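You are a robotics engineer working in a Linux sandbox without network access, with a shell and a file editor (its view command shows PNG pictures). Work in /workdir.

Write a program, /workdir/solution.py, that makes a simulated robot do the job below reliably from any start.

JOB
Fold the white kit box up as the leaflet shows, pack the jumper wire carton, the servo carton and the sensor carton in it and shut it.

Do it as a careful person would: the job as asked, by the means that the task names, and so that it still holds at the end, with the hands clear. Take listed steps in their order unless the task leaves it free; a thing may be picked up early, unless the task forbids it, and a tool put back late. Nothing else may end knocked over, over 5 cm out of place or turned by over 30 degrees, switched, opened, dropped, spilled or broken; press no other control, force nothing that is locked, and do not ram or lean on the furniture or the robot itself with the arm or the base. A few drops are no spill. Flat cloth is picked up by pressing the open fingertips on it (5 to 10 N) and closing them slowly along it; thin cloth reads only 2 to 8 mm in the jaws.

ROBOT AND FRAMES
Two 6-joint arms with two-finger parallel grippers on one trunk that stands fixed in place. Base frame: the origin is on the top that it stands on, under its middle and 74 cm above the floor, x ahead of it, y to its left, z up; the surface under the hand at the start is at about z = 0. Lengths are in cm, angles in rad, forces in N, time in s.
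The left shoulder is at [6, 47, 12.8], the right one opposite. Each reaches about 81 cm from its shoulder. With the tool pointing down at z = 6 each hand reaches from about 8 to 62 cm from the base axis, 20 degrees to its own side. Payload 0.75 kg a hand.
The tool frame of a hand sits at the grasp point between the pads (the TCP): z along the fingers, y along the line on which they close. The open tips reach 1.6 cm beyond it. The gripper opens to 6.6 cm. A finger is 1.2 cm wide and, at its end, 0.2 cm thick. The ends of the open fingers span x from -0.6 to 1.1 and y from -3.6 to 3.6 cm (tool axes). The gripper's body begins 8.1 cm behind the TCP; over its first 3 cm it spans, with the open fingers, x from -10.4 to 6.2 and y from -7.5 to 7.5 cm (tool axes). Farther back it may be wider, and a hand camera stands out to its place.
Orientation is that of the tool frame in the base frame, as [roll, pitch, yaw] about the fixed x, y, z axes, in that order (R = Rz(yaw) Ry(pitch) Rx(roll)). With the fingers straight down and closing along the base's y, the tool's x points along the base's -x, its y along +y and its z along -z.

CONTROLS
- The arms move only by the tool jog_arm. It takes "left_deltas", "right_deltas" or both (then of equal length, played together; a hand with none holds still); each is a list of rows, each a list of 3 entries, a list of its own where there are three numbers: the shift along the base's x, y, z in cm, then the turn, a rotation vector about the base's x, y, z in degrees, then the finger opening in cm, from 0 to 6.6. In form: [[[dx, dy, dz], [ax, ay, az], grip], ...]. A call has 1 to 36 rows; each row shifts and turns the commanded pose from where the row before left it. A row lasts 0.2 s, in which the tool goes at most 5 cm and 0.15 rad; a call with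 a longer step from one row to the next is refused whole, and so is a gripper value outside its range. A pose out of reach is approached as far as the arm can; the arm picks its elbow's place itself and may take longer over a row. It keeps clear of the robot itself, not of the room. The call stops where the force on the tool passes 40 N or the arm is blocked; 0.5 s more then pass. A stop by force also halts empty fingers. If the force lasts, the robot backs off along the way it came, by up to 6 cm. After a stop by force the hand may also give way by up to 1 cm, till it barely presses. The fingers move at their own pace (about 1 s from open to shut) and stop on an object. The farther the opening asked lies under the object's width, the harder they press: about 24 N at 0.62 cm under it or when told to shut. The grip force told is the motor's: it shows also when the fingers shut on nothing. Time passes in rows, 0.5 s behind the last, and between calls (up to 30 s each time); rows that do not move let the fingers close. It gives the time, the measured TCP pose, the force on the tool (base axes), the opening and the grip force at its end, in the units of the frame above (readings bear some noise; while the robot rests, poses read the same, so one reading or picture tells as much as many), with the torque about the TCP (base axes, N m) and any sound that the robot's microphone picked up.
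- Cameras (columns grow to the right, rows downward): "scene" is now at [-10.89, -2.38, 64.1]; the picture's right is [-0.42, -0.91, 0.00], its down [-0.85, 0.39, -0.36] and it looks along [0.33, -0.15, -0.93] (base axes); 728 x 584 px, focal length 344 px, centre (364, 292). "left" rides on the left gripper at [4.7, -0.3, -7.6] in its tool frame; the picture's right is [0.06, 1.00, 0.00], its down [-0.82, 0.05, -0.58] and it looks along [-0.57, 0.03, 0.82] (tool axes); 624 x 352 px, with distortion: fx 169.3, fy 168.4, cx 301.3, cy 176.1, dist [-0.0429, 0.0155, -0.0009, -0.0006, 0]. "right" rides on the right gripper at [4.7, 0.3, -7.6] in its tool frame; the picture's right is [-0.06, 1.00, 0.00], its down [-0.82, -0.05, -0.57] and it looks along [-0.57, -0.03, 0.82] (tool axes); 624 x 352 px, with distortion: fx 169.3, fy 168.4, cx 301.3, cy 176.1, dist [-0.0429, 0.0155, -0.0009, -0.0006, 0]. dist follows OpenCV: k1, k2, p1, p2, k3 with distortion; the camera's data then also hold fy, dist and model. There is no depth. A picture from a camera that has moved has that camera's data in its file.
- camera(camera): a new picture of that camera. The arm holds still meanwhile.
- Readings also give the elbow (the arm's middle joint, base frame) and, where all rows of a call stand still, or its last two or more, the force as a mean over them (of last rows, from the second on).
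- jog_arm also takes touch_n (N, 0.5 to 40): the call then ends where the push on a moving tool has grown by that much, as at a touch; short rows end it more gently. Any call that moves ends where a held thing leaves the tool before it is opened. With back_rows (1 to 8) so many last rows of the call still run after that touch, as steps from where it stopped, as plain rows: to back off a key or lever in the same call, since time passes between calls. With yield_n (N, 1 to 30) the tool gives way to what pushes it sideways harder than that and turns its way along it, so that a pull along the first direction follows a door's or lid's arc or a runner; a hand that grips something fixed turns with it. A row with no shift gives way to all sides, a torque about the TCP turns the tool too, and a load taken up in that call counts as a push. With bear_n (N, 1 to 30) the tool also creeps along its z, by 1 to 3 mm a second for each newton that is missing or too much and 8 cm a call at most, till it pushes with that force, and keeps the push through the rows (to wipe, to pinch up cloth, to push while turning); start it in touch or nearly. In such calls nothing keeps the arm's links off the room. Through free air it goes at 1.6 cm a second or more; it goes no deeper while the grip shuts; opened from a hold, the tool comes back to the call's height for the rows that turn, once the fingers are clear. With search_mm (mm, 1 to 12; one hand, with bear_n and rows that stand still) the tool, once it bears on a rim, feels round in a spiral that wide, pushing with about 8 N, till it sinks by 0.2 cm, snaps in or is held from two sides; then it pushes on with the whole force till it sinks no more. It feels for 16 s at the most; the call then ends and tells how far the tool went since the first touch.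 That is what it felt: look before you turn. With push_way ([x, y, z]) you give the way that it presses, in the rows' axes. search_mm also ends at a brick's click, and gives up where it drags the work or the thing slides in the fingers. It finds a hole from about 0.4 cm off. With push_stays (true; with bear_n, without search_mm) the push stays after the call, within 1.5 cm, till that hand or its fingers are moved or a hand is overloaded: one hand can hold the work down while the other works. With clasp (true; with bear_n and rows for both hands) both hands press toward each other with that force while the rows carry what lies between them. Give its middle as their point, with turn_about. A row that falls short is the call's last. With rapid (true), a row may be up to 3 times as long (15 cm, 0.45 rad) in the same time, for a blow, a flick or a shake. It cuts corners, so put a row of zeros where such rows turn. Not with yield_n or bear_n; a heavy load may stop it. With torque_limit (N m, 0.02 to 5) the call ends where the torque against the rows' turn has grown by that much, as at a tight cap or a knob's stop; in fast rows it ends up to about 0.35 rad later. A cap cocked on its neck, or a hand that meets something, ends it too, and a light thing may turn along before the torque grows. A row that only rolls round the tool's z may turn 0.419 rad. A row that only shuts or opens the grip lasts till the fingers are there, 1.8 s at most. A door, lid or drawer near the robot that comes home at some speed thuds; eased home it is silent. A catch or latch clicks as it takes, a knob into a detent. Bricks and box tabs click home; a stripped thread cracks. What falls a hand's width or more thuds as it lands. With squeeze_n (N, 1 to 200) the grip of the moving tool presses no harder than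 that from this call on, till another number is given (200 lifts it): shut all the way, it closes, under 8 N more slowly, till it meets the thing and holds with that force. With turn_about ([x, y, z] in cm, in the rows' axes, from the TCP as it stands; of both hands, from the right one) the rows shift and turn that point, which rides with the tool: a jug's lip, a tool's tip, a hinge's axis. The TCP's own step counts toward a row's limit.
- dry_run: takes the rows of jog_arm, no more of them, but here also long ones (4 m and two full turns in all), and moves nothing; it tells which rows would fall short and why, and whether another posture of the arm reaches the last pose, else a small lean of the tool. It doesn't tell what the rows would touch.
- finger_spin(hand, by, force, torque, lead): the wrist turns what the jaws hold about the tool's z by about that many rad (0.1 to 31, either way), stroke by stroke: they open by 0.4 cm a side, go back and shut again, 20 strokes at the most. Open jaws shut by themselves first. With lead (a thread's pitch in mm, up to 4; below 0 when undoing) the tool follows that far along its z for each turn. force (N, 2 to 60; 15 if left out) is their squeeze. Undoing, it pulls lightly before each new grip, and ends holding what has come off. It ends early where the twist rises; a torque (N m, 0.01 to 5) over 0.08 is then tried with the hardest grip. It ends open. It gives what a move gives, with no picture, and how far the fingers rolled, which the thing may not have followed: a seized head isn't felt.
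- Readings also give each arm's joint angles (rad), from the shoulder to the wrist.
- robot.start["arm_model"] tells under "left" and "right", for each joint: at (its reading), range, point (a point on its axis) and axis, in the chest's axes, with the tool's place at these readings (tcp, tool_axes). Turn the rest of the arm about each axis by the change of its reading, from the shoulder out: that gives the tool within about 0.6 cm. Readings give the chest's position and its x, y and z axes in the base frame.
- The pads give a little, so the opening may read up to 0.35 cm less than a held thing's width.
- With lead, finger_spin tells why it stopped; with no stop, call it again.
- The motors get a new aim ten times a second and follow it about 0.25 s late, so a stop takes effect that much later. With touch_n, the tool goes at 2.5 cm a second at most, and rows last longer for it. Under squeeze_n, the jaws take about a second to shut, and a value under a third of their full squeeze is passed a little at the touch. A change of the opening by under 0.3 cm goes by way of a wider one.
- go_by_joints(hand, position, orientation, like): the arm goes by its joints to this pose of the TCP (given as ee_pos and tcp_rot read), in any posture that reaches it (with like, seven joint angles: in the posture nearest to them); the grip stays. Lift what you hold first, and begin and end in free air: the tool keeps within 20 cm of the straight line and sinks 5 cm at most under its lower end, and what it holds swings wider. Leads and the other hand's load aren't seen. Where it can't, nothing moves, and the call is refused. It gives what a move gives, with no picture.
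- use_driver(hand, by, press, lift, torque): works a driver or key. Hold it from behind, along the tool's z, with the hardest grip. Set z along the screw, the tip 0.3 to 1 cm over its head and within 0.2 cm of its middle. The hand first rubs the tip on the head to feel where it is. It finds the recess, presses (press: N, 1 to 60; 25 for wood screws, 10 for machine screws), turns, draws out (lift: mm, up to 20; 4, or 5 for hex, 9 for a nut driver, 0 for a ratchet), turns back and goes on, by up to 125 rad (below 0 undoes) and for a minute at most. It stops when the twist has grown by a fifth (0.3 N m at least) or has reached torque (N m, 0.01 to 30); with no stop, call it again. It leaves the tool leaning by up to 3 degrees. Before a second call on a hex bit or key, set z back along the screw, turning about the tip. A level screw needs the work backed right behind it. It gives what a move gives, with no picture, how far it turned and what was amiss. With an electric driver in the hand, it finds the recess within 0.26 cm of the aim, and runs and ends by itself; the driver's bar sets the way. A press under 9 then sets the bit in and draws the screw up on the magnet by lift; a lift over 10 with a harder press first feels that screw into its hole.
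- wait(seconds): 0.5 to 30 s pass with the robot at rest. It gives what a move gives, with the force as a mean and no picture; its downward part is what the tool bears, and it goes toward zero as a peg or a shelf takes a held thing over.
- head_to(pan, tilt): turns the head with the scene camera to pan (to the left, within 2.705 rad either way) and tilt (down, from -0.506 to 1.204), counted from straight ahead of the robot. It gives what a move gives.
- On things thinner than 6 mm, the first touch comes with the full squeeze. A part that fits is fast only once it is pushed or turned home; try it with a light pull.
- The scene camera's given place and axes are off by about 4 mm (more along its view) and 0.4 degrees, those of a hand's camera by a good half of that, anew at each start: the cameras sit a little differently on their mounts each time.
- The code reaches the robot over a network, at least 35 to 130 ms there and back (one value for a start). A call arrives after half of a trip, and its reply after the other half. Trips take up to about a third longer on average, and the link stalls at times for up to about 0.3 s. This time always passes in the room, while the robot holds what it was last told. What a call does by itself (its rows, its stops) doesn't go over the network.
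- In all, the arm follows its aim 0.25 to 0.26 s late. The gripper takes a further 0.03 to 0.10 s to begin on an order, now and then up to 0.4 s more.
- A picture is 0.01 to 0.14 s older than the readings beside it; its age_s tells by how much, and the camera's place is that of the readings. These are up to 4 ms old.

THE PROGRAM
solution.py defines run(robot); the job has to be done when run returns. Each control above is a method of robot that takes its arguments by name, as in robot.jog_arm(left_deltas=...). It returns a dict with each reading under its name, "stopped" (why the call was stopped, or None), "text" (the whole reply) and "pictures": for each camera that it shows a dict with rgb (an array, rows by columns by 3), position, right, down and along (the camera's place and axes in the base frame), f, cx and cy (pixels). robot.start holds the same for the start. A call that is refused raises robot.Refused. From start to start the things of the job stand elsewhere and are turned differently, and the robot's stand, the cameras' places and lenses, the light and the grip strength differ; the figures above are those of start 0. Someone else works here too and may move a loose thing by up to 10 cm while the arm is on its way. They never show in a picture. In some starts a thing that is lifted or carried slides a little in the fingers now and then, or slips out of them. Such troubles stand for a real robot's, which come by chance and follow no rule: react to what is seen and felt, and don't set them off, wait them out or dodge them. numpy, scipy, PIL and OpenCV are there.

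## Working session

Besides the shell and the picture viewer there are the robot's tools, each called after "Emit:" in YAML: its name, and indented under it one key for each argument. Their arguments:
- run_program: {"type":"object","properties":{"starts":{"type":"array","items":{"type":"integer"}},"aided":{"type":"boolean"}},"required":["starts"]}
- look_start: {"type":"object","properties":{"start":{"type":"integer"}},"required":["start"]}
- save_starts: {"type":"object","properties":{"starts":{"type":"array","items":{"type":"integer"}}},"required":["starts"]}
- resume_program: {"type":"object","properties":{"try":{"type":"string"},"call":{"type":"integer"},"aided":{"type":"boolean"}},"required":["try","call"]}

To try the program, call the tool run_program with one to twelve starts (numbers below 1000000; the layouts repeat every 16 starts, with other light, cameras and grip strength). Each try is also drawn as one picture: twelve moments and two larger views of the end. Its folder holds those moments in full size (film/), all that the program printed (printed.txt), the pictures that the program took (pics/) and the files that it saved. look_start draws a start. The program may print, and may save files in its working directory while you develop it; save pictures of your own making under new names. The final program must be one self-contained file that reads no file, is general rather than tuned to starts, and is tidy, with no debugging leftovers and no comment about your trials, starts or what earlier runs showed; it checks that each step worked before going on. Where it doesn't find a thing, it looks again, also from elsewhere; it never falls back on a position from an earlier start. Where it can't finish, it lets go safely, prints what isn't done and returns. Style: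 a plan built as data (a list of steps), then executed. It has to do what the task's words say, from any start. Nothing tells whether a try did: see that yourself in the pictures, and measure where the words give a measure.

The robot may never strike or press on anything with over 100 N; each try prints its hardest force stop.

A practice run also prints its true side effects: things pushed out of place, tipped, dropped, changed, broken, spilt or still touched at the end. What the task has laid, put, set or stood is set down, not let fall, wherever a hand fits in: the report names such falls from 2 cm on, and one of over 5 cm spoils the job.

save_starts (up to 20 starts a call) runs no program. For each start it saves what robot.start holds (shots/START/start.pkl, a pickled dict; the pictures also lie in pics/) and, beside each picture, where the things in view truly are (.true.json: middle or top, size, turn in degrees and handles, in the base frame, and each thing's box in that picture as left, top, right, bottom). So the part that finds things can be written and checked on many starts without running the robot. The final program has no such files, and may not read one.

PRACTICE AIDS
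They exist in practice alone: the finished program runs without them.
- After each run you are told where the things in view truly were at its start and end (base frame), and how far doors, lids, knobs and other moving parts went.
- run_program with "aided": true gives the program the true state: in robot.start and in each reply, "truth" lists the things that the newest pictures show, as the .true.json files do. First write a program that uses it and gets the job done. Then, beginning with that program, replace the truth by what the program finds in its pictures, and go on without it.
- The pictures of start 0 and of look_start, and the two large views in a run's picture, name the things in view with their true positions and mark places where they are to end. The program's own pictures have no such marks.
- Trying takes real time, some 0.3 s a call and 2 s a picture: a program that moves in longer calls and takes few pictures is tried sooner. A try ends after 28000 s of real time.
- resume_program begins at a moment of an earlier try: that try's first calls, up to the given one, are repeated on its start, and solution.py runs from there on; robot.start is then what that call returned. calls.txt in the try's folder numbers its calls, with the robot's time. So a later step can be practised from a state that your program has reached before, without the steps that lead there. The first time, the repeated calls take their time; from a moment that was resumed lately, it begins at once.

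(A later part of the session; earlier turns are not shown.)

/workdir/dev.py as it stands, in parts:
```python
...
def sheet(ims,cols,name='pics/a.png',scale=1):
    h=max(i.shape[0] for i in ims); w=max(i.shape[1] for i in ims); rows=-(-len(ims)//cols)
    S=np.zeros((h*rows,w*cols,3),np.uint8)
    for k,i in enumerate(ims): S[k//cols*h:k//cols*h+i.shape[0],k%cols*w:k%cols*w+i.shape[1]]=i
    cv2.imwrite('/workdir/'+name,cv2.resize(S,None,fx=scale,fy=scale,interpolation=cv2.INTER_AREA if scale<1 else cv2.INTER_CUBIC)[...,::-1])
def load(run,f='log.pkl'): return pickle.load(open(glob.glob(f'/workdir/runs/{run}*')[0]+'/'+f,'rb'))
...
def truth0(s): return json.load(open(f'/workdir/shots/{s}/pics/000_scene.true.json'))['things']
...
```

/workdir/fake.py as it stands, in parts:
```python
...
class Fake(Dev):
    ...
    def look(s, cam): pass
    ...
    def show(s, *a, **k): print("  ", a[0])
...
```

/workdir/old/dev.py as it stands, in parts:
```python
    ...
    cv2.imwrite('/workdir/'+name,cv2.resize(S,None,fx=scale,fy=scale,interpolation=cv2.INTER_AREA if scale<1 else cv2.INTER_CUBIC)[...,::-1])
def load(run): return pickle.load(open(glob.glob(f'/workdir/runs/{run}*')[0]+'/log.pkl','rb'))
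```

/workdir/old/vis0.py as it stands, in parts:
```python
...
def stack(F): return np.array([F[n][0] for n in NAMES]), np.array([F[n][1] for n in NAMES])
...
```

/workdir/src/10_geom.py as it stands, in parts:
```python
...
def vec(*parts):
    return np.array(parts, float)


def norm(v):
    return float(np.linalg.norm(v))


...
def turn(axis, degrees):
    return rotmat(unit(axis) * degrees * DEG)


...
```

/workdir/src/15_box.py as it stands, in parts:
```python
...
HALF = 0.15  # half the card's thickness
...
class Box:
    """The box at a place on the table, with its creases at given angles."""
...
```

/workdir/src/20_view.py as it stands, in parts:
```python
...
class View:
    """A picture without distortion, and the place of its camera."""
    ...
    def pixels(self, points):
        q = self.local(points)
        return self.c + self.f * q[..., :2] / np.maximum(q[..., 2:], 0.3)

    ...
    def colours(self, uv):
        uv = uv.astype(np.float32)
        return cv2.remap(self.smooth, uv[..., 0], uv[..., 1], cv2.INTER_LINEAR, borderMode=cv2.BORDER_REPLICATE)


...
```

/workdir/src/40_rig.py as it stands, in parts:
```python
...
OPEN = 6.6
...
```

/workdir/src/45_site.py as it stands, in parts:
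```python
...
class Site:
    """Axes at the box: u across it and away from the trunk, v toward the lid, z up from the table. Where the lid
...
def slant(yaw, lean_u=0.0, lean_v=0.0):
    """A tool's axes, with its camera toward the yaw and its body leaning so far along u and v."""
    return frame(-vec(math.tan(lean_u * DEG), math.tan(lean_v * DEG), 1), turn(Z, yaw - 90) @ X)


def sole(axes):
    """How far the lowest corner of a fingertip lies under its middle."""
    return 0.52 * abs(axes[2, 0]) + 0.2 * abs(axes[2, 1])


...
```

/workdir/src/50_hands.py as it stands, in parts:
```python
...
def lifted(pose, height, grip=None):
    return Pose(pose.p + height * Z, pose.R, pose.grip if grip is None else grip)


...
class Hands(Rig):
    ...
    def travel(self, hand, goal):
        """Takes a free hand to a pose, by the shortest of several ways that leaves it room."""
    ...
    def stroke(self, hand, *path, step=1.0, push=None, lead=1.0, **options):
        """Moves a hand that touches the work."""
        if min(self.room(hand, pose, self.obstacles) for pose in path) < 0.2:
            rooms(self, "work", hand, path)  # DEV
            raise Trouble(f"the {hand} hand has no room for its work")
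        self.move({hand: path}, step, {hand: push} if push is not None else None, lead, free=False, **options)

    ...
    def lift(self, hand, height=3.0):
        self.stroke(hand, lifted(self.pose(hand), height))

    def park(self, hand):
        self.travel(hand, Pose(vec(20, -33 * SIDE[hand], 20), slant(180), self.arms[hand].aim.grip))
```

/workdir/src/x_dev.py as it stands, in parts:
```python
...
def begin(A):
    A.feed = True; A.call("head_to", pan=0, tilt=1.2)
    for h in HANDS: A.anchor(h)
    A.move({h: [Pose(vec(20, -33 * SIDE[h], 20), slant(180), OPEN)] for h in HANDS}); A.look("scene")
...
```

View /workdir/runs/066_start13/film.png

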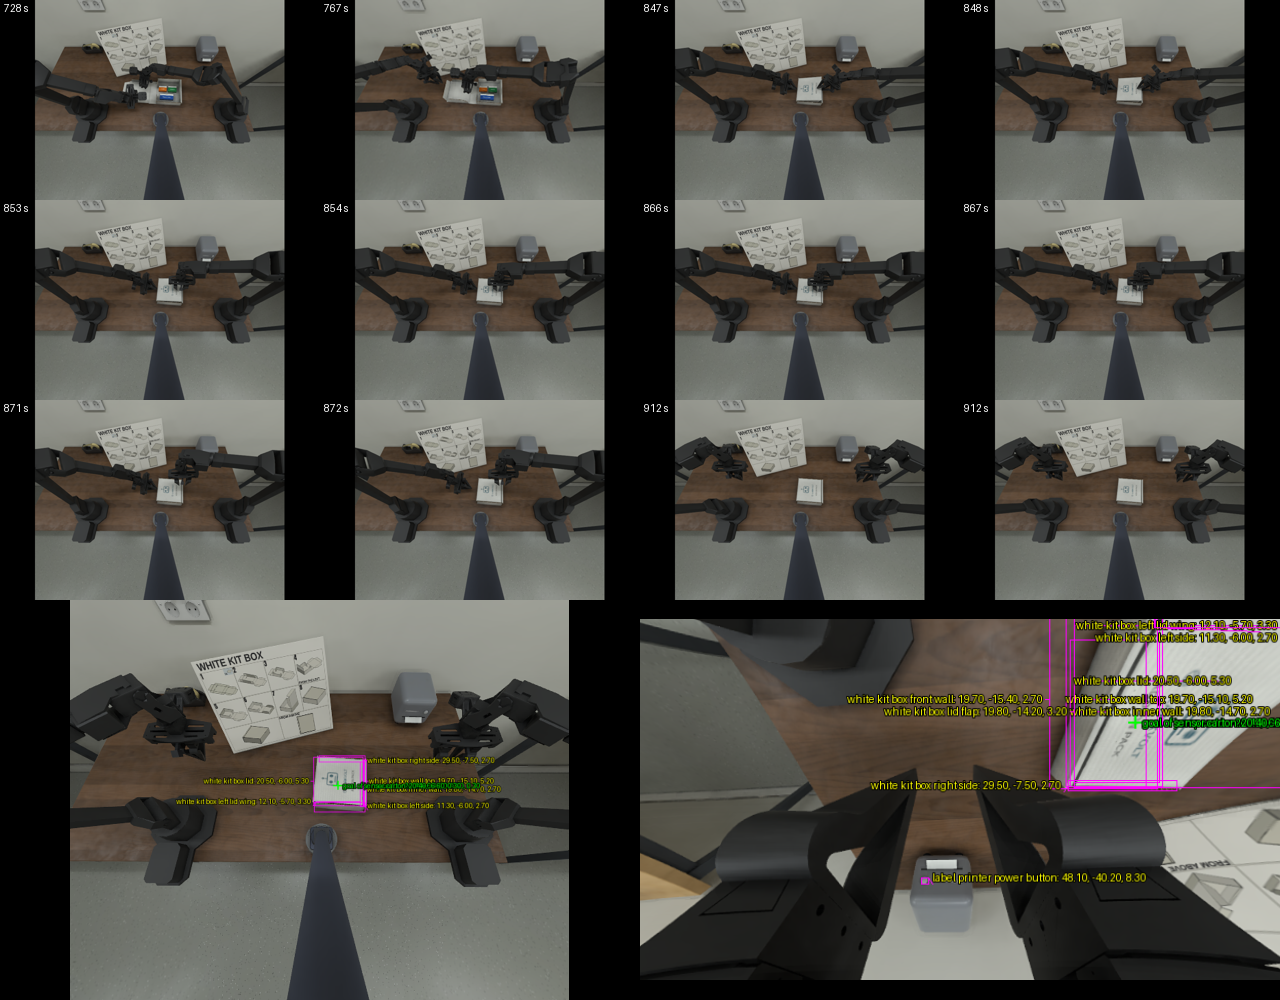

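```bash
cd /workdir
cp -r src bak/src_1910; cat src/20_view.py src/22_cartons.py src/25_belief.py; cat exp/e15.py exp/e19.py exp/e20.py; cat dev.py fake.py
```

```text
# ---------------------------------------------------------------- pictures

def camera_axes(picture):
    return Rotation.from_matrix(np.column_stack([picture[k] for k in ("right", "down", "along")])).as_matrix()


class View:
    """A picture without distortion, and the place of its camera."""

    def __init__(self, picture):
        self.rgb, self.f = picture["rgb"], float(picture["f"])
        self.c = vec(picture["cx"] - 0.5, picture["cy"] - 0.5)
        self.size = vec(*self.rgb.shape[1::-1])
        if "dist" in picture:
            lenses = [np.array([[self.f, 0, self.c[0]], [0, fy, self.c[1]], [0, 0, 1]])
                      for fy in (picture["fy"], self.f)]
            maps = cv2.initUndistortRectifyMap(lenses[0], np.array(picture["dist"], float), None, lenses[1],
                                               self.rgb.shape[1::-1], cv2.CV_32FC1)
            self.rgb = cv2.remap(self.rgb, *maps, cv2.INTER_LINEAR, borderMode=cv2.BORDER_REPLICATE)
        self.smooth = cv2.GaussianBlur(self.rgb.astype(np.float32), (0, 0), 0.7)
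        self.p, self.R = self.told = np.array(picture["position"], float), camera_axes(picture)

    def local(self, points):
        return (points - self.p) @ self.R

    def pixels(self, points):
        q = self.local(points)
        return self.c + self.f * q[..., :2] / np.maximum(q[..., 2:], 0.3)

    def shows(self, points, margin=3):
        uv = self.pixels(points)
        return (self.local(points)[..., 2] > 2) & (uv > margin).all(-1) & (uv < self.size - 1 - margin).all(-1)

    def rays(self, uv):
        return np.concatenate([(uv - self.c) / self.f, np.ones(uv.shape[:-1] + (1,))], -1) @ self.R.T

    def ground(self, uv, z=0.0):
        """The points at height z that these pixels show."""
        rays = self.rays(uv)
        return self.p + rays * (z - self.p[2]) / np.minimum(rays[..., 2:], -0.05)

    def slopes(self, points, ways):
        """By how many pixels along the given ways the points move for each cm in space."""
        q = self.local(points)
        return np.c_[ways, -(ways * q[:, :2]).sum(1) / q[:, 2]] * self.f / q[:, 2:] @ self.R.T

    def colours(self, uv):
        uv = uv.astype(np.float32)
        return cv2.remap(self.smooth, uv[..., 0], uv[..., 1], cv2.INTER_LINEAR, borderMode=cv2.BORDER_REPLICATE)


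def behind(box, eye, points, before=None):
    """Which points the box hides from the eye; with before, any panel nearer than so far along the ray counts."""
    hidden = np.zeros(len(points), bool)
    for name, (R, t) in box.frames.items():
        start, ways = (eye - t) @ R, (points - eye) @ R
        corners = np.array(PANELS[name].outline)
        edges = np.roll(corners, -1, 0) - corners
        for z in (-HALF, 0, HALF):
            along = (z - start[2]) / np.where(np.abs(ways[:, 2]) < 1e-6, 1e-6, ways[:, 2])
            hit = start[:2] + along[:, None] * ways[:, :2]
            rel = hit[:, None] - corners
            crossing = (rel[..., 1] < 0) != (rel[..., 1] < edges[:, 1])
            left = (rel[..., 0] * edges[:, 1] - rel[..., 1] * edges[:, 0]) * np.sign(edges[:, 1]) < 0
            hidden |= ((crossing & left).sum(1) % 2 == 1) & (along > 0) & (along < (before or 1))
    return hidden


def silhouette(view, box):
    """The box's edges that stand against the room: panel's number, place on the blank, pixel and outward way."""
    R, t = (np.array(part)[RIM_PANEL] for part in zip(*box.frames.values()))
    eye = np.einsum("nji,nj->ni", R, view.p - t) - RIM_AT
    own = RIM_AT - np.outer(HALF * np.sign(eye[:, 2] * (eye * RIM_OUT).sum(1)), Z)
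    point, onward, inward = (np.einsum("nij,nj->ni", R, q) + t
                             for q in (own, own + 0.05 * np.cross(Z, RIM_OUT), RIM_AT - 0.1 * RIM_OUT))
    uv = view.pixels(point)
    out = (view.pixels(onward) - uv)[:, ::-1] * (1, -1)
    out *= np.sign(((uv - view.pixels(inward)) * out).sum(1, keepdims=True))
    out /= np.linalg.norm(out, axis=1, keepdims=True) + 1e-9
    keep = np.flatnonzero(view.shows(point))
    keep = keep[~behind(box, view.p, view.p + view.rays(uv[keep] + 1.5 * out[keep]), before=1e3)]
    return RIM_PANEL[keep], own[keep], uv[keep], out[keep]


def find_edges(view, uv, out, reach, fits):
    """How far along its way each pixel's edge lies, and whether there is one. fits(inside, outside) rates colours."""
    steps = np.arange(-reach - 3, reach + 3.1, 0.5)
    line = view.colours(uv[:, None] + steps[None, :, None] * out[:, None])
    slope = np.abs(line[:, 5:-7, 2] - line[:, 7:-5, 2])
    score = slope * fits(line[:, :-12], line[:, 10:-2])
    k = np.argmax(np.minimum(score, 25) * (1 - 0.5 * np.abs(steps[6:-6]) / reach) + 0.2 * score, 1)
    n, last = np.arange(len(k)), slope.shape[1] - 2
    k = np.clip(k, 1, last)
    for _ in range(2):
        k = np.clip(k + np.sign(slope[n, k + 1] - slope[n, k - 1]).astype(int)
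                    * (np.maximum(slope[n, k + 1], slope[n, k - 1]) > slope[n, k]), 1, last)
    a, b, c = slope[n, k - 1], slope[n, k], slope[n, k + 1]
    return steps[6:-6][k] + 0.25 * np.clip((a - c) / np.minimum(a - 2 * b + c, -1e-3), -1, 1), score.max(1) > 6


def is_card(rgb):
    return (rgb[..., 2] > 0.68 * rgb[..., 0]) & (rgb[..., 2] > 45)


def is_table(rgb):
    return (rgb[..., 0] > 1.15 * rgb[..., 2] + 2) & (rgb[..., 0] > 28)


def card_on_table(inside, outside):
    return is_card(inside) & is_table(outside) & (inside[..., 2] > 1.35 * outside[..., 2])


def finger_on_card(inside, outside):
    return is_card(outside) & (outside[..., 2] > 1.7 * inside[..., 2]) & (inside[..., 0] < 1.25 * inside[..., 2] + 3)


# ---------------------------------------------------------------- the cartons

Carton = namedtuple("Carton", "size coloured")
Lying = namedtuple("Lying", "p yaw")
CARTONS = {
    "jumper wire carton": Carton(vec(9.6, 4.2, 1.8), lambda r, g, b: (b > 1.55 * r + 4) & (b > 1.15 * g)),
    "servo carton": Carton(vec(5.8, 4.0, 2.0), lambda r, g, b: (r > 1.5 * g) & (r > 3.3 * b + 15)),
    "sensor carton": Carton(vec(6.2, 4.4, 2.0), lambda r, g, b: (g > 1.4 * r + 4) & (g > 1.2 * b)),
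}
STRIPE = 0.29  # the share of a carton's width that is white


def find_carton(view, name, base=0.0):
    """Where the carton lies whose coloured top shows whole, or None."""
    size, coloured = CARTONS[name]
    top, best = base + size[2], (0.9, None)
    count, blobs, stats, _ = cv2.connectedComponentsWithStats(coloured(*view.smooth.transpose(2, 0, 1)).astype(np.uint8))
    for k in np.flatnonzero(stats[1:, cv2.CC_STAT_AREA] > 40) + 1:
        rows, columns = np.nonzero(blobs == k)
        light = view.smooth[rows, columns].max(1)
        uv = np.c_[columns, rows][light > 0.76 * np.percentile(light, 70)]
        points = view.ground(uv.astype(float), top)
        middle, (length, width), yaw = cv2.minAreaRect(points[:, :2].astype(np.float32))
        if width > length:
            length, width, yaw = width, length, yaw + 90
        middle, across = vec(*middle, top), turn(Z, yaw) @ Y
        grain = norm(middle - view.p) / view.f
        beside = middle + np.outer((1, -1), across * size[1] / 2)[:, None] + np.outer((-0.4, 0.4), np.cross(Z, across) * size[0])
        white = view.colours(view.pixels(beside)).min(2).mean(1)
        miss = abs(length + grain - size[0]) + abs(width + grain - (1 - STRIPE) * size[1])
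        if miss < best[0]:
            best = (miss, Lying(middle + across * np.sign(white[0] - white[1]) * STRIPE * size[1] / 2 - size[2] * Z, yaw))
    return best[1]

# ---------------------------------------------------------------- what is believed

def finger_rim(gap):
    """Points on the fingers' edges as the hand's camera sees them, the way along each edge and a point inside."""
    tip_a, tip_b = vec(-0.14, -0.01, 1.61), vec(0.89, 0, 1.65)
    edges = [(tip_a, tip_b), (tip_a, tip_a + (-1.09, 0.31, -3)), (tip_b, tip_b + (0.53, 1.56, -3))]
    rows = [np.array([a + u * (b - a), a + (u + 0.02) * (b - a), (0.4, 0.3, 1.0)]) + gap / 2 * Y
            for a, b in edges for u in np.linspace(0.2, 0.8, 7)]
    return np.concatenate([rows, np.array(rows) * (1, -1, 1)]).transpose(1, 0, 2)


class Belief:
    """The box's place and creases and the errors of joints and cameras, as one Kalman filter fed by edges."""

    KEYS = ["x", "y", "yaw"] + FOLDS
    BOX = slice(0, 17)
    JOINTS = {"left": slice(17, 23), "right": slice(23, 29)}
    MOUNT = {"left": slice(29, 35), "right": slice(35, 41), "scene": slice(41, 47)}
    SHAKE = [0.06] * 3 + [0.25] * 3  # how far a hand's camera may be off in a single picture

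    def __init__(self, start):
        mount = [0.17, 0.17, 0.28, 0.25, 0.25, 0.25]
        self.x = np.zeros(47)
        self.P = np.diag(np.r_[[0.01] * 17, [1.5] * 12, mount * 2, 0.4, 0.4, 0.6, 0.4, 0.4, 0.4] ** 2)
        self.mounts = {}
        for hand in HANDS:
            p, R = read_pose(start, hand)
            picture = start["pictures"][hand]
            self.mounts[hand] = (R.T @ (picture["position"] - p), R.T @ camera_axes(picture))

    @property
    def box(self):
        return self.box_of(self.x)

    @staticmethod
    def box_of(x):
        return Box(*x[:3], dict(zip(FOLDS, x[3:17])))

    def errors(self, hand):
        return self.x[self.JOINTS[hand]] * DEG

    def doubt(self, key):
        i = self.KEYS.index(key)
        return math.sqrt(self.P[i, i])

    def expect(self, key, value, doubt):
        """Forgets what was known of a crease or of the box's place, and starts from this value."""
        i = self.KEYS.index(key)
        self.P[i, :] = self.P[:, i] = 0
        self.x[i], self.P[i, i] = value, doubt ** 2

    def loosen(self, doubts):
        for key, doubt in doubts.items():
            i = self.KEYS.index(key)
            self.P[i, i] += doubt ** 2

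    def touch(self, arm, point, height):
        """Takes in that a point of the tool, in its own axes, rests at this height."""
        links = chain(arm.hand, arm.q + self.errors(arm.hand))
        at, H = links.p + links.R @ point, np.zeros(47)
        H[self.JOINTS[arm.hand]] = levers(links, at)[2] * DEG
        if abs(height - at[2]) < 0.6:
            gain = self.P @ H / (H @ self.P @ H + 0.05 ** 2)
            self.x, self.P = self.x + gain * (height - at[2]), self.P - np.outer(gain, H @ self.P)

    def place_camera(self, view, camera, arm, x):
        """Puts the view's camera where x has it. Gives the tool's chain and the twist of the camera for each unknown."""
        p, R = view.told
        links, moves = None, np.zeros((len(x), 6))
        if arm:
            offset, tilt = self.mounts[camera]
            links = chain(camera, arm.q + x[self.JOINTS[camera]] * DEG)
            links = links._replace(p=links.p + links.R @ x[47:50], R=links.R @ rotmat(x[50:] * DEG))
            p, R = links.p + links.R @ offset, links.R @ tilt
            moves[self.JOINTS[camera]] = [twist(a, at) for a, at in zip(links.axes, links.points)]
            moves[47:] = twists(links.R, links.p)
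        off = x[self.MOUNT[camera]]
        view.p, view.R = p + R @ off[:3], R @ rotmat(off[3:] * DEG)
        moves[self.MOUNT[camera]] = twists(view.R, view.p)
        return links, moves

    def see(self, camera, picture, arm=None):
        """Fits all that is believed to the edges in a picture. Gives the view and, for each panel, how many of
        its edge points were found in place and how many should show."""
        view = View(picture)
        prior, P = np.r_[self.x, np.zeros(6)], np.diag(np.r_[np.zeros(47), self.SHAKE] ** 2)
        P[:47, :47] = self.P
        x, after, weight = prior.copy(), P, np.linalg.inv(P)

        def measure(x, panel, own, rim):
            """The points' places and how each moves across the camera's view for each unknown."""
            links, moves = self.place_camera(view, camera, arm, x)
            box = self.box_of(x)
            R, t = (np.array(part)[panel] for part in zip(*box.frames.values()))
            points = np.vstack([np.einsum("nij,nj->ni", R, own) + t] + ([rim @ links.R.T + links.p] if len(rim) else []))
            moves = -moves
            moves[self.BOX] = box.twists()
            acts = np.zeros((len(points), len(x)))
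            acts[:len(own)] = 1
            acts[:len(own), 3:17] = CARRIES[panel]
            acts[:, self.MOUNT[camera]] = 1
            return points, moves, acts

        def jacobian(points, out, moves, acts):
            slopes = view.slopes(points, out)
            return np.c_[slopes, np.cross(points, slopes)] @ moves.T * acts

        for limit in (40, 24, 14, 8, 5, 3):
            links, _ = self.place_camera(view, camera, arm, x)
            panel, own, uv, out = silhouette(view, self.box_of(x))
            rim = np.zeros((0, 3))
            if links:
                rim, onward, inward = finger_rim(arm.gap)
                tips, onward, inward = (view.pixels(q @ links.R.T + links.p) for q in (rim, onward, inward))
                ways = (onward - tips)[:, ::-1] * (1, -1)
                ways *= np.sign(((tips - inward) * ways).sum(1, keepdims=True)) / np.linalg.norm(ways, axis=1)[:, None]
                uv, out = np.vstack([uv, tips]), np.vstack([out, ways])
            if not len(own):
                return Sight(view, dict.fromkeys(NAMES, 0), dict.fromkeys(NAMES, 0), uv, np.zeros(len(uv), bool))
            points, moves, acts = measure(x, panel, own, rim)
            J = jacobian(points, out, moves, acts)
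            reach = np.clip(3 * np.sqrt(((J @ P) * J).sum(1)), 3, limit)
            off, found = np.zeros(len(uv)), np.zeros(len(uv), bool)
            for part, fits in ((slice(0, len(own)), card_on_table), (slice(len(own), None), finger_on_card)):
                if len(uv[part]):
                    off[part], found[part] = find_edges(view, uv[part], out[part], math.ceil(reach[part].max()), fits)
            found &= np.abs(off) <= reach
            goal = uv + off[:, None] * out
            for k in range(3):
                points, moves, acts = measure(x, panel, own, rim)
                J, miss = jacobian(points, out, moves, acts), ((goal - view.pixels(points)) * out).sum(1)
                scale = np.maximum(0.6, reach / (2 + 2 * k))
                w = found / (1 + (miss / scale) ** 2) ** 2 / (3 * scale) ** 2
                after = np.linalg.inv(J.T @ (w[:, None] * J) + weight)
                x = x + after @ (J.T @ (w * miss) + weight @ (prior - x))
        good = found & (np.abs(((goal - view.pixels(measure(x, panel, own, rim)[0])) * out).sum(1)) < 1.3)
        self.x, self.P = x[:47], (after + after.T)[:47, :47] / 2
        counts = [np.bincount(which, minlength=len(NAMES)) for which in (panel[good[:len(own)]], panel)]
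        return Sight(view, *(dict(zip(NAMES, count)) for count in counts), uv, good)


Sight = namedtuple("Sight", "view found shown uv good")


def read_pose(reading, hand):
    return (np.array(reading[hand + "_ee_pos"], float),
            Rotation.from_euler("xyz", reading[hand + "_tcp_rot"]).as_matrix())

def hold_at(A, hand, u, v, lean_u=0, lean_v=32):
    way = -1 if hand == A.site.front else 1; axes = slant(90 * way, lean_u, lean_v * way)
    A.press(hand, A.site.pose(vec(u, v, 2 * HALF + sole(axes)), axes), 18)
def experiment(A):
    begin(A); S = A.site; F, L = S.front, S.back
    A.fold_side(1); A.fold_side(-1); A.look("scene"); A.show("SIDES")
    for s in (1, -1):
        hold_at(A, F, -3 * s, -6); A.fold_ear(L, s, 1, 150, 20); A.park(L); A.lift(F, 6)
    A.park(F); A.look("scene"); A.show("BACK EARS")
    A.shift(L, 1, 0, 22.5, 8.5, 0); A.look("scene"); A.show("SHIFT")
    for s in (1, -1):
        hold_at(A, L, 0, 4, 0, 16); A.fold_ear(F, s, -1, 150, 20); A.park(F); A.lift(L, 6)
    A.look("scene"); A.show("FRONT EARS")
    A.raise_front(); A.look(F); A.roll_front(); A.park(F); A.look("scene"); A.show("done")
def experiment(A):
    S = A.site; F, L = S.front, S.back
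    for n in CARTONS: A.pack(n)
    A.look("scene"); A.show("PACKED")
    A.shift(F, 1, 0, 24, -6, 0); A.park(F); A.look("scene"); A.show("SHIFT")
def experiment(A):
    S = A.site; F, L = S.front, S.back
    A.tow(22, -7, 0); A.park(F); A.look("scene"); A.show("SHIFT")
    for s in (1, -1): A.fold_wing(s)
    A.fold_flap(); A.park(F); A.park(L); A.look("scene"); A.show("FLAP")
import pickle,sys,glob,json,time
for f in sorted(glob.glob('/workdir/src/[0-9][0-9]_*.py')): exec(open(f).read())
np.set_printoptions(precision=2,suppress=True,linewidth=200)
TN={'front wall':'front','wall top':'top','inner wall':'inner','back wall':'back','lid flap':'flap','right lid wing':'right wing','left lid wing':'left wing'}
def things(truth): return {t['name'].replace('white kit box ',''):t for t in truth}
def true_state(truth,st=None):
    T=things(truth); st=dict(st or {})
    if 'white kit box' in T:
        b=T['white kit box']; st.update(x=b['centre'][0],y=b['centre'][1],yaw=b['yaw'])
    for k,t in T.items():
        if TN.get(k,k) in FOLDS: st[TN.get(k,k)]=t['now']
    return st
def sheet(ims,cols,name='pics/a.png',scale=1):
    h=max(i.shape[0] for i in ims); w=max(i.shape[1] for i in ims); rows=-(-len(ims)//cols)
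    S=np.zeros((h*rows,w*cols,3),np.uint8)
    for k,i in enumerate(ims): S[k//cols*h:k//cols*h+i.shape[0],k%cols*w:k%cols*w+i.shape[1]]=i
    cv2.imwrite('/workdir/'+name,cv2.resize(S,None,fx=scale,fy=scale,interpolation=cv2.INTER_AREA if scale<1 else cv2.INTER_CUBIC)[...,::-1])
def load(run,f='log.pkl'): return pickle.load(open(glob.glob(f'/workdir/runs/{run}*')[0]+'/'+f,'rb'))
def start(s): return pickle.load(open(f'/workdir/shots/{s}/start.pkl','rb'))
def truth0(s): return json.load(open(f'/workdir/shots/{s}/pics/000_scene.true.json'))['things']
def draw(s):
    im=s.view.rgb.copy()
    for p,g in zip(s.uv,s.good): cv2.circle(im,tuple(int(round(a)) for a in p),1,(0,255,0) if g else (255,0,0),-1)
    return im
"""offline kinematic run of an experiment from a saved state: python3 fake.py eN run [time]"""
import sys, glob, pickle, os, time
os.chdir('/tmp')
src = "".join(open(f).read() for f in sorted(glob.glob('/workdir/src/[0-9x]*.py'))) + open(f'/workdir/exp/{sys.argv[1]}.py').read()
exec(compile(src, 'solution', 'exec'))
print = _print
class Fake(Dev):
    def __init__(s, run, t):
        H = pickle.load(open(glob.glob(f'/workdir/runs/{run}*')[0] + '/state.pkl', 'rb')); k = min(range(len(H)), key=lambda i: abs(H[i][0] - t) - 1e-6 * i)
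        s.restore(H[k][1]); s.reply = {"time_s": H[k][0]}; s.log = []; s.hist = []
    def call(s, control, **a): return s.reply
    def look(s, cam): pass
    def bear(s, *a): pass
    def tow(s, x, y, yaw):
        Dev.tow(s, x, y, yaw); s.belief.x[:3] = x, y, yaw
    def bend(s, hand, name, *a):
        s.belief.expect(name, 62 if name == "flap" else 95, 1); Dev.bend(s, hand, name, *a)
    def anchor(s, h): s.arms[h].known = True
    def show(s, *a, **k): print("  ", a[0])
    def move(s, paths, step=3.0, push=None, lead=1.0, free=True, **o):
        for h, p in paths.items():
            path = trace(s.pose(h), list(p), step)
            if min(spare(h, q) for q in path) < -0.03: raise Trouble("reach")
            a = s.arms[h]; a.q = joints(h, path[-1].p, path[-1].R) - s.belief.errors(h); a.aim = path[-1]; a.gap = path[-1].grip
if __name__ == "__main__":
    A = Fake(sys.argv[2], float(sys.argv[3]) if len(sys.argv) > 3 else 1e9)
    t0 = time.time(); experiment(A); print("ok %.1f s" % (time.time() - t0))
```

```bash
cd /workdir; cat > t1.py <<'E'
from dev import *
def pic(k): return pickle.load(open(glob.glob(f'/workdir/runs/04[12]_start{k}')[0]+'/log.pkl','rb'))[-1]['pic']
if __name__=="__main__":
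    ims=[]
    for k in range(16):
        v=View(pic(k)); s=3.0
        ys=np.arange(70,-70,-1/s); xs=np.arange(72,-28,-1/s)
        G=np.stack([*np.meshgrid(xs,ys,indexing='ij'),np.zeros((len(xs),len(ys)))],-1)
        im=v.colours(v.pixels(G)).astype(np.uint8).copy()
        px=lambda x,y:(int((70-y)*s),int((72-x)*s))
        for t in truth0(k):
            if 'kit box' in t['name'] or 'button' in t['name']: continue
            c=t['centre']; sz=t.get('size',[1,1,1]); R=turn(Z,t['yaw'])
            pts=[px(*(vec(*c)+R@vec(a*sz[0]/2,b*sz[1]/2,0))[:2]) for a,b in((1,1),(1,-1),(-1,-1),(-1,1))]
            cv2.polylines(im,[np.array(pts)],True,(255,255,0),1)
        cv2.putText(im,str(k),(5,20),0,0.7,(255,0,0),2); ims.append(im)
    sheet(ims,4)
E
python3 t1.py
```

```text
(no output)
```

View /workdir/pics/a.png

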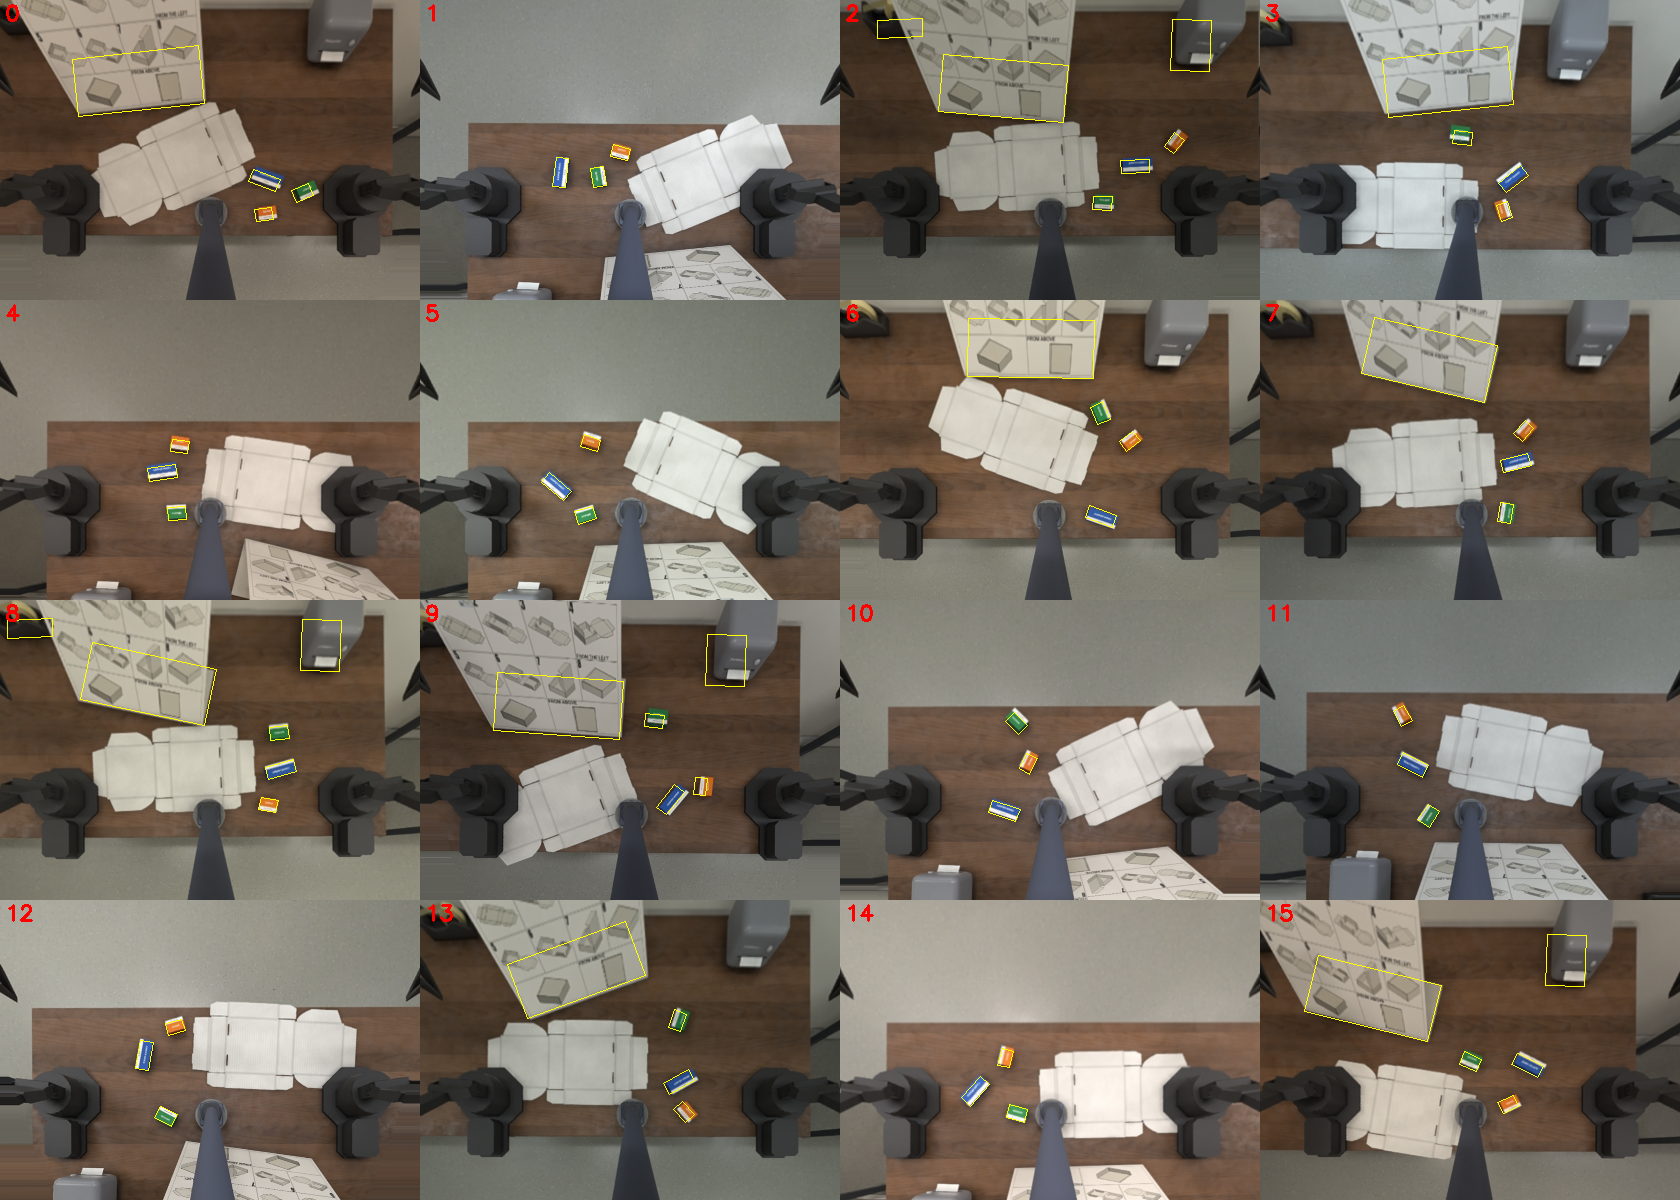

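```bash
cd /workdir; cat > exp/e24.py <<'E'
MOVES={(18,14):(-3,-8,10),(16,4):(-6,0,0),(3,16):(12,-3,0),(1,19):(10,-5,9),(7,-16):(10,0,0),(6,19):(4,-10,-15),(12,-20):(0,5,-23),(11,-17):(0,-8,0)}
def experiment(A):
    begin(A); S = A.site; h = S.back; b = A.box
    dx,dy,dw = min(MOVES.items(), key=lambda kv: norm(vec(*kv[0])-b.centre[:2]))[1]
    x,y,w = *b.centre[:2], b.yaw
    def pose(x,y,w):
        axes = slant(180); return Site(Box(x,y,w)).pose(vec(3,4,2*HALF+sole(axes)), axes, OPEN)
    A.travel(h, lifted(pose(x,y,w),2)); A.look(h)
    for force in (4, 8):
        b = A.box; x,y,w = *b.centre[:2], b.yaw
        A.travel(h, lifted(pose(x,y,w),2))
        A.stroke(h, *[pose(x,y,w)]*3, push=-force*Z); A.show(f"pressed {force}", h)
        A.stroke(h, pose(x+dx/2,y+dy/2,w+dw/2), push=-force*Z, step=1); A.look(h); A.look("scene"); A.show(f"want {x+dx/2:.1f} {y+dy/2:.1f} {w+dw/2:.0f}", h)
        A.lift(h, 3)
    A.park(h); A.look("scene"); A.show("end")
E
./mk e24
```

```text
(no output)
```

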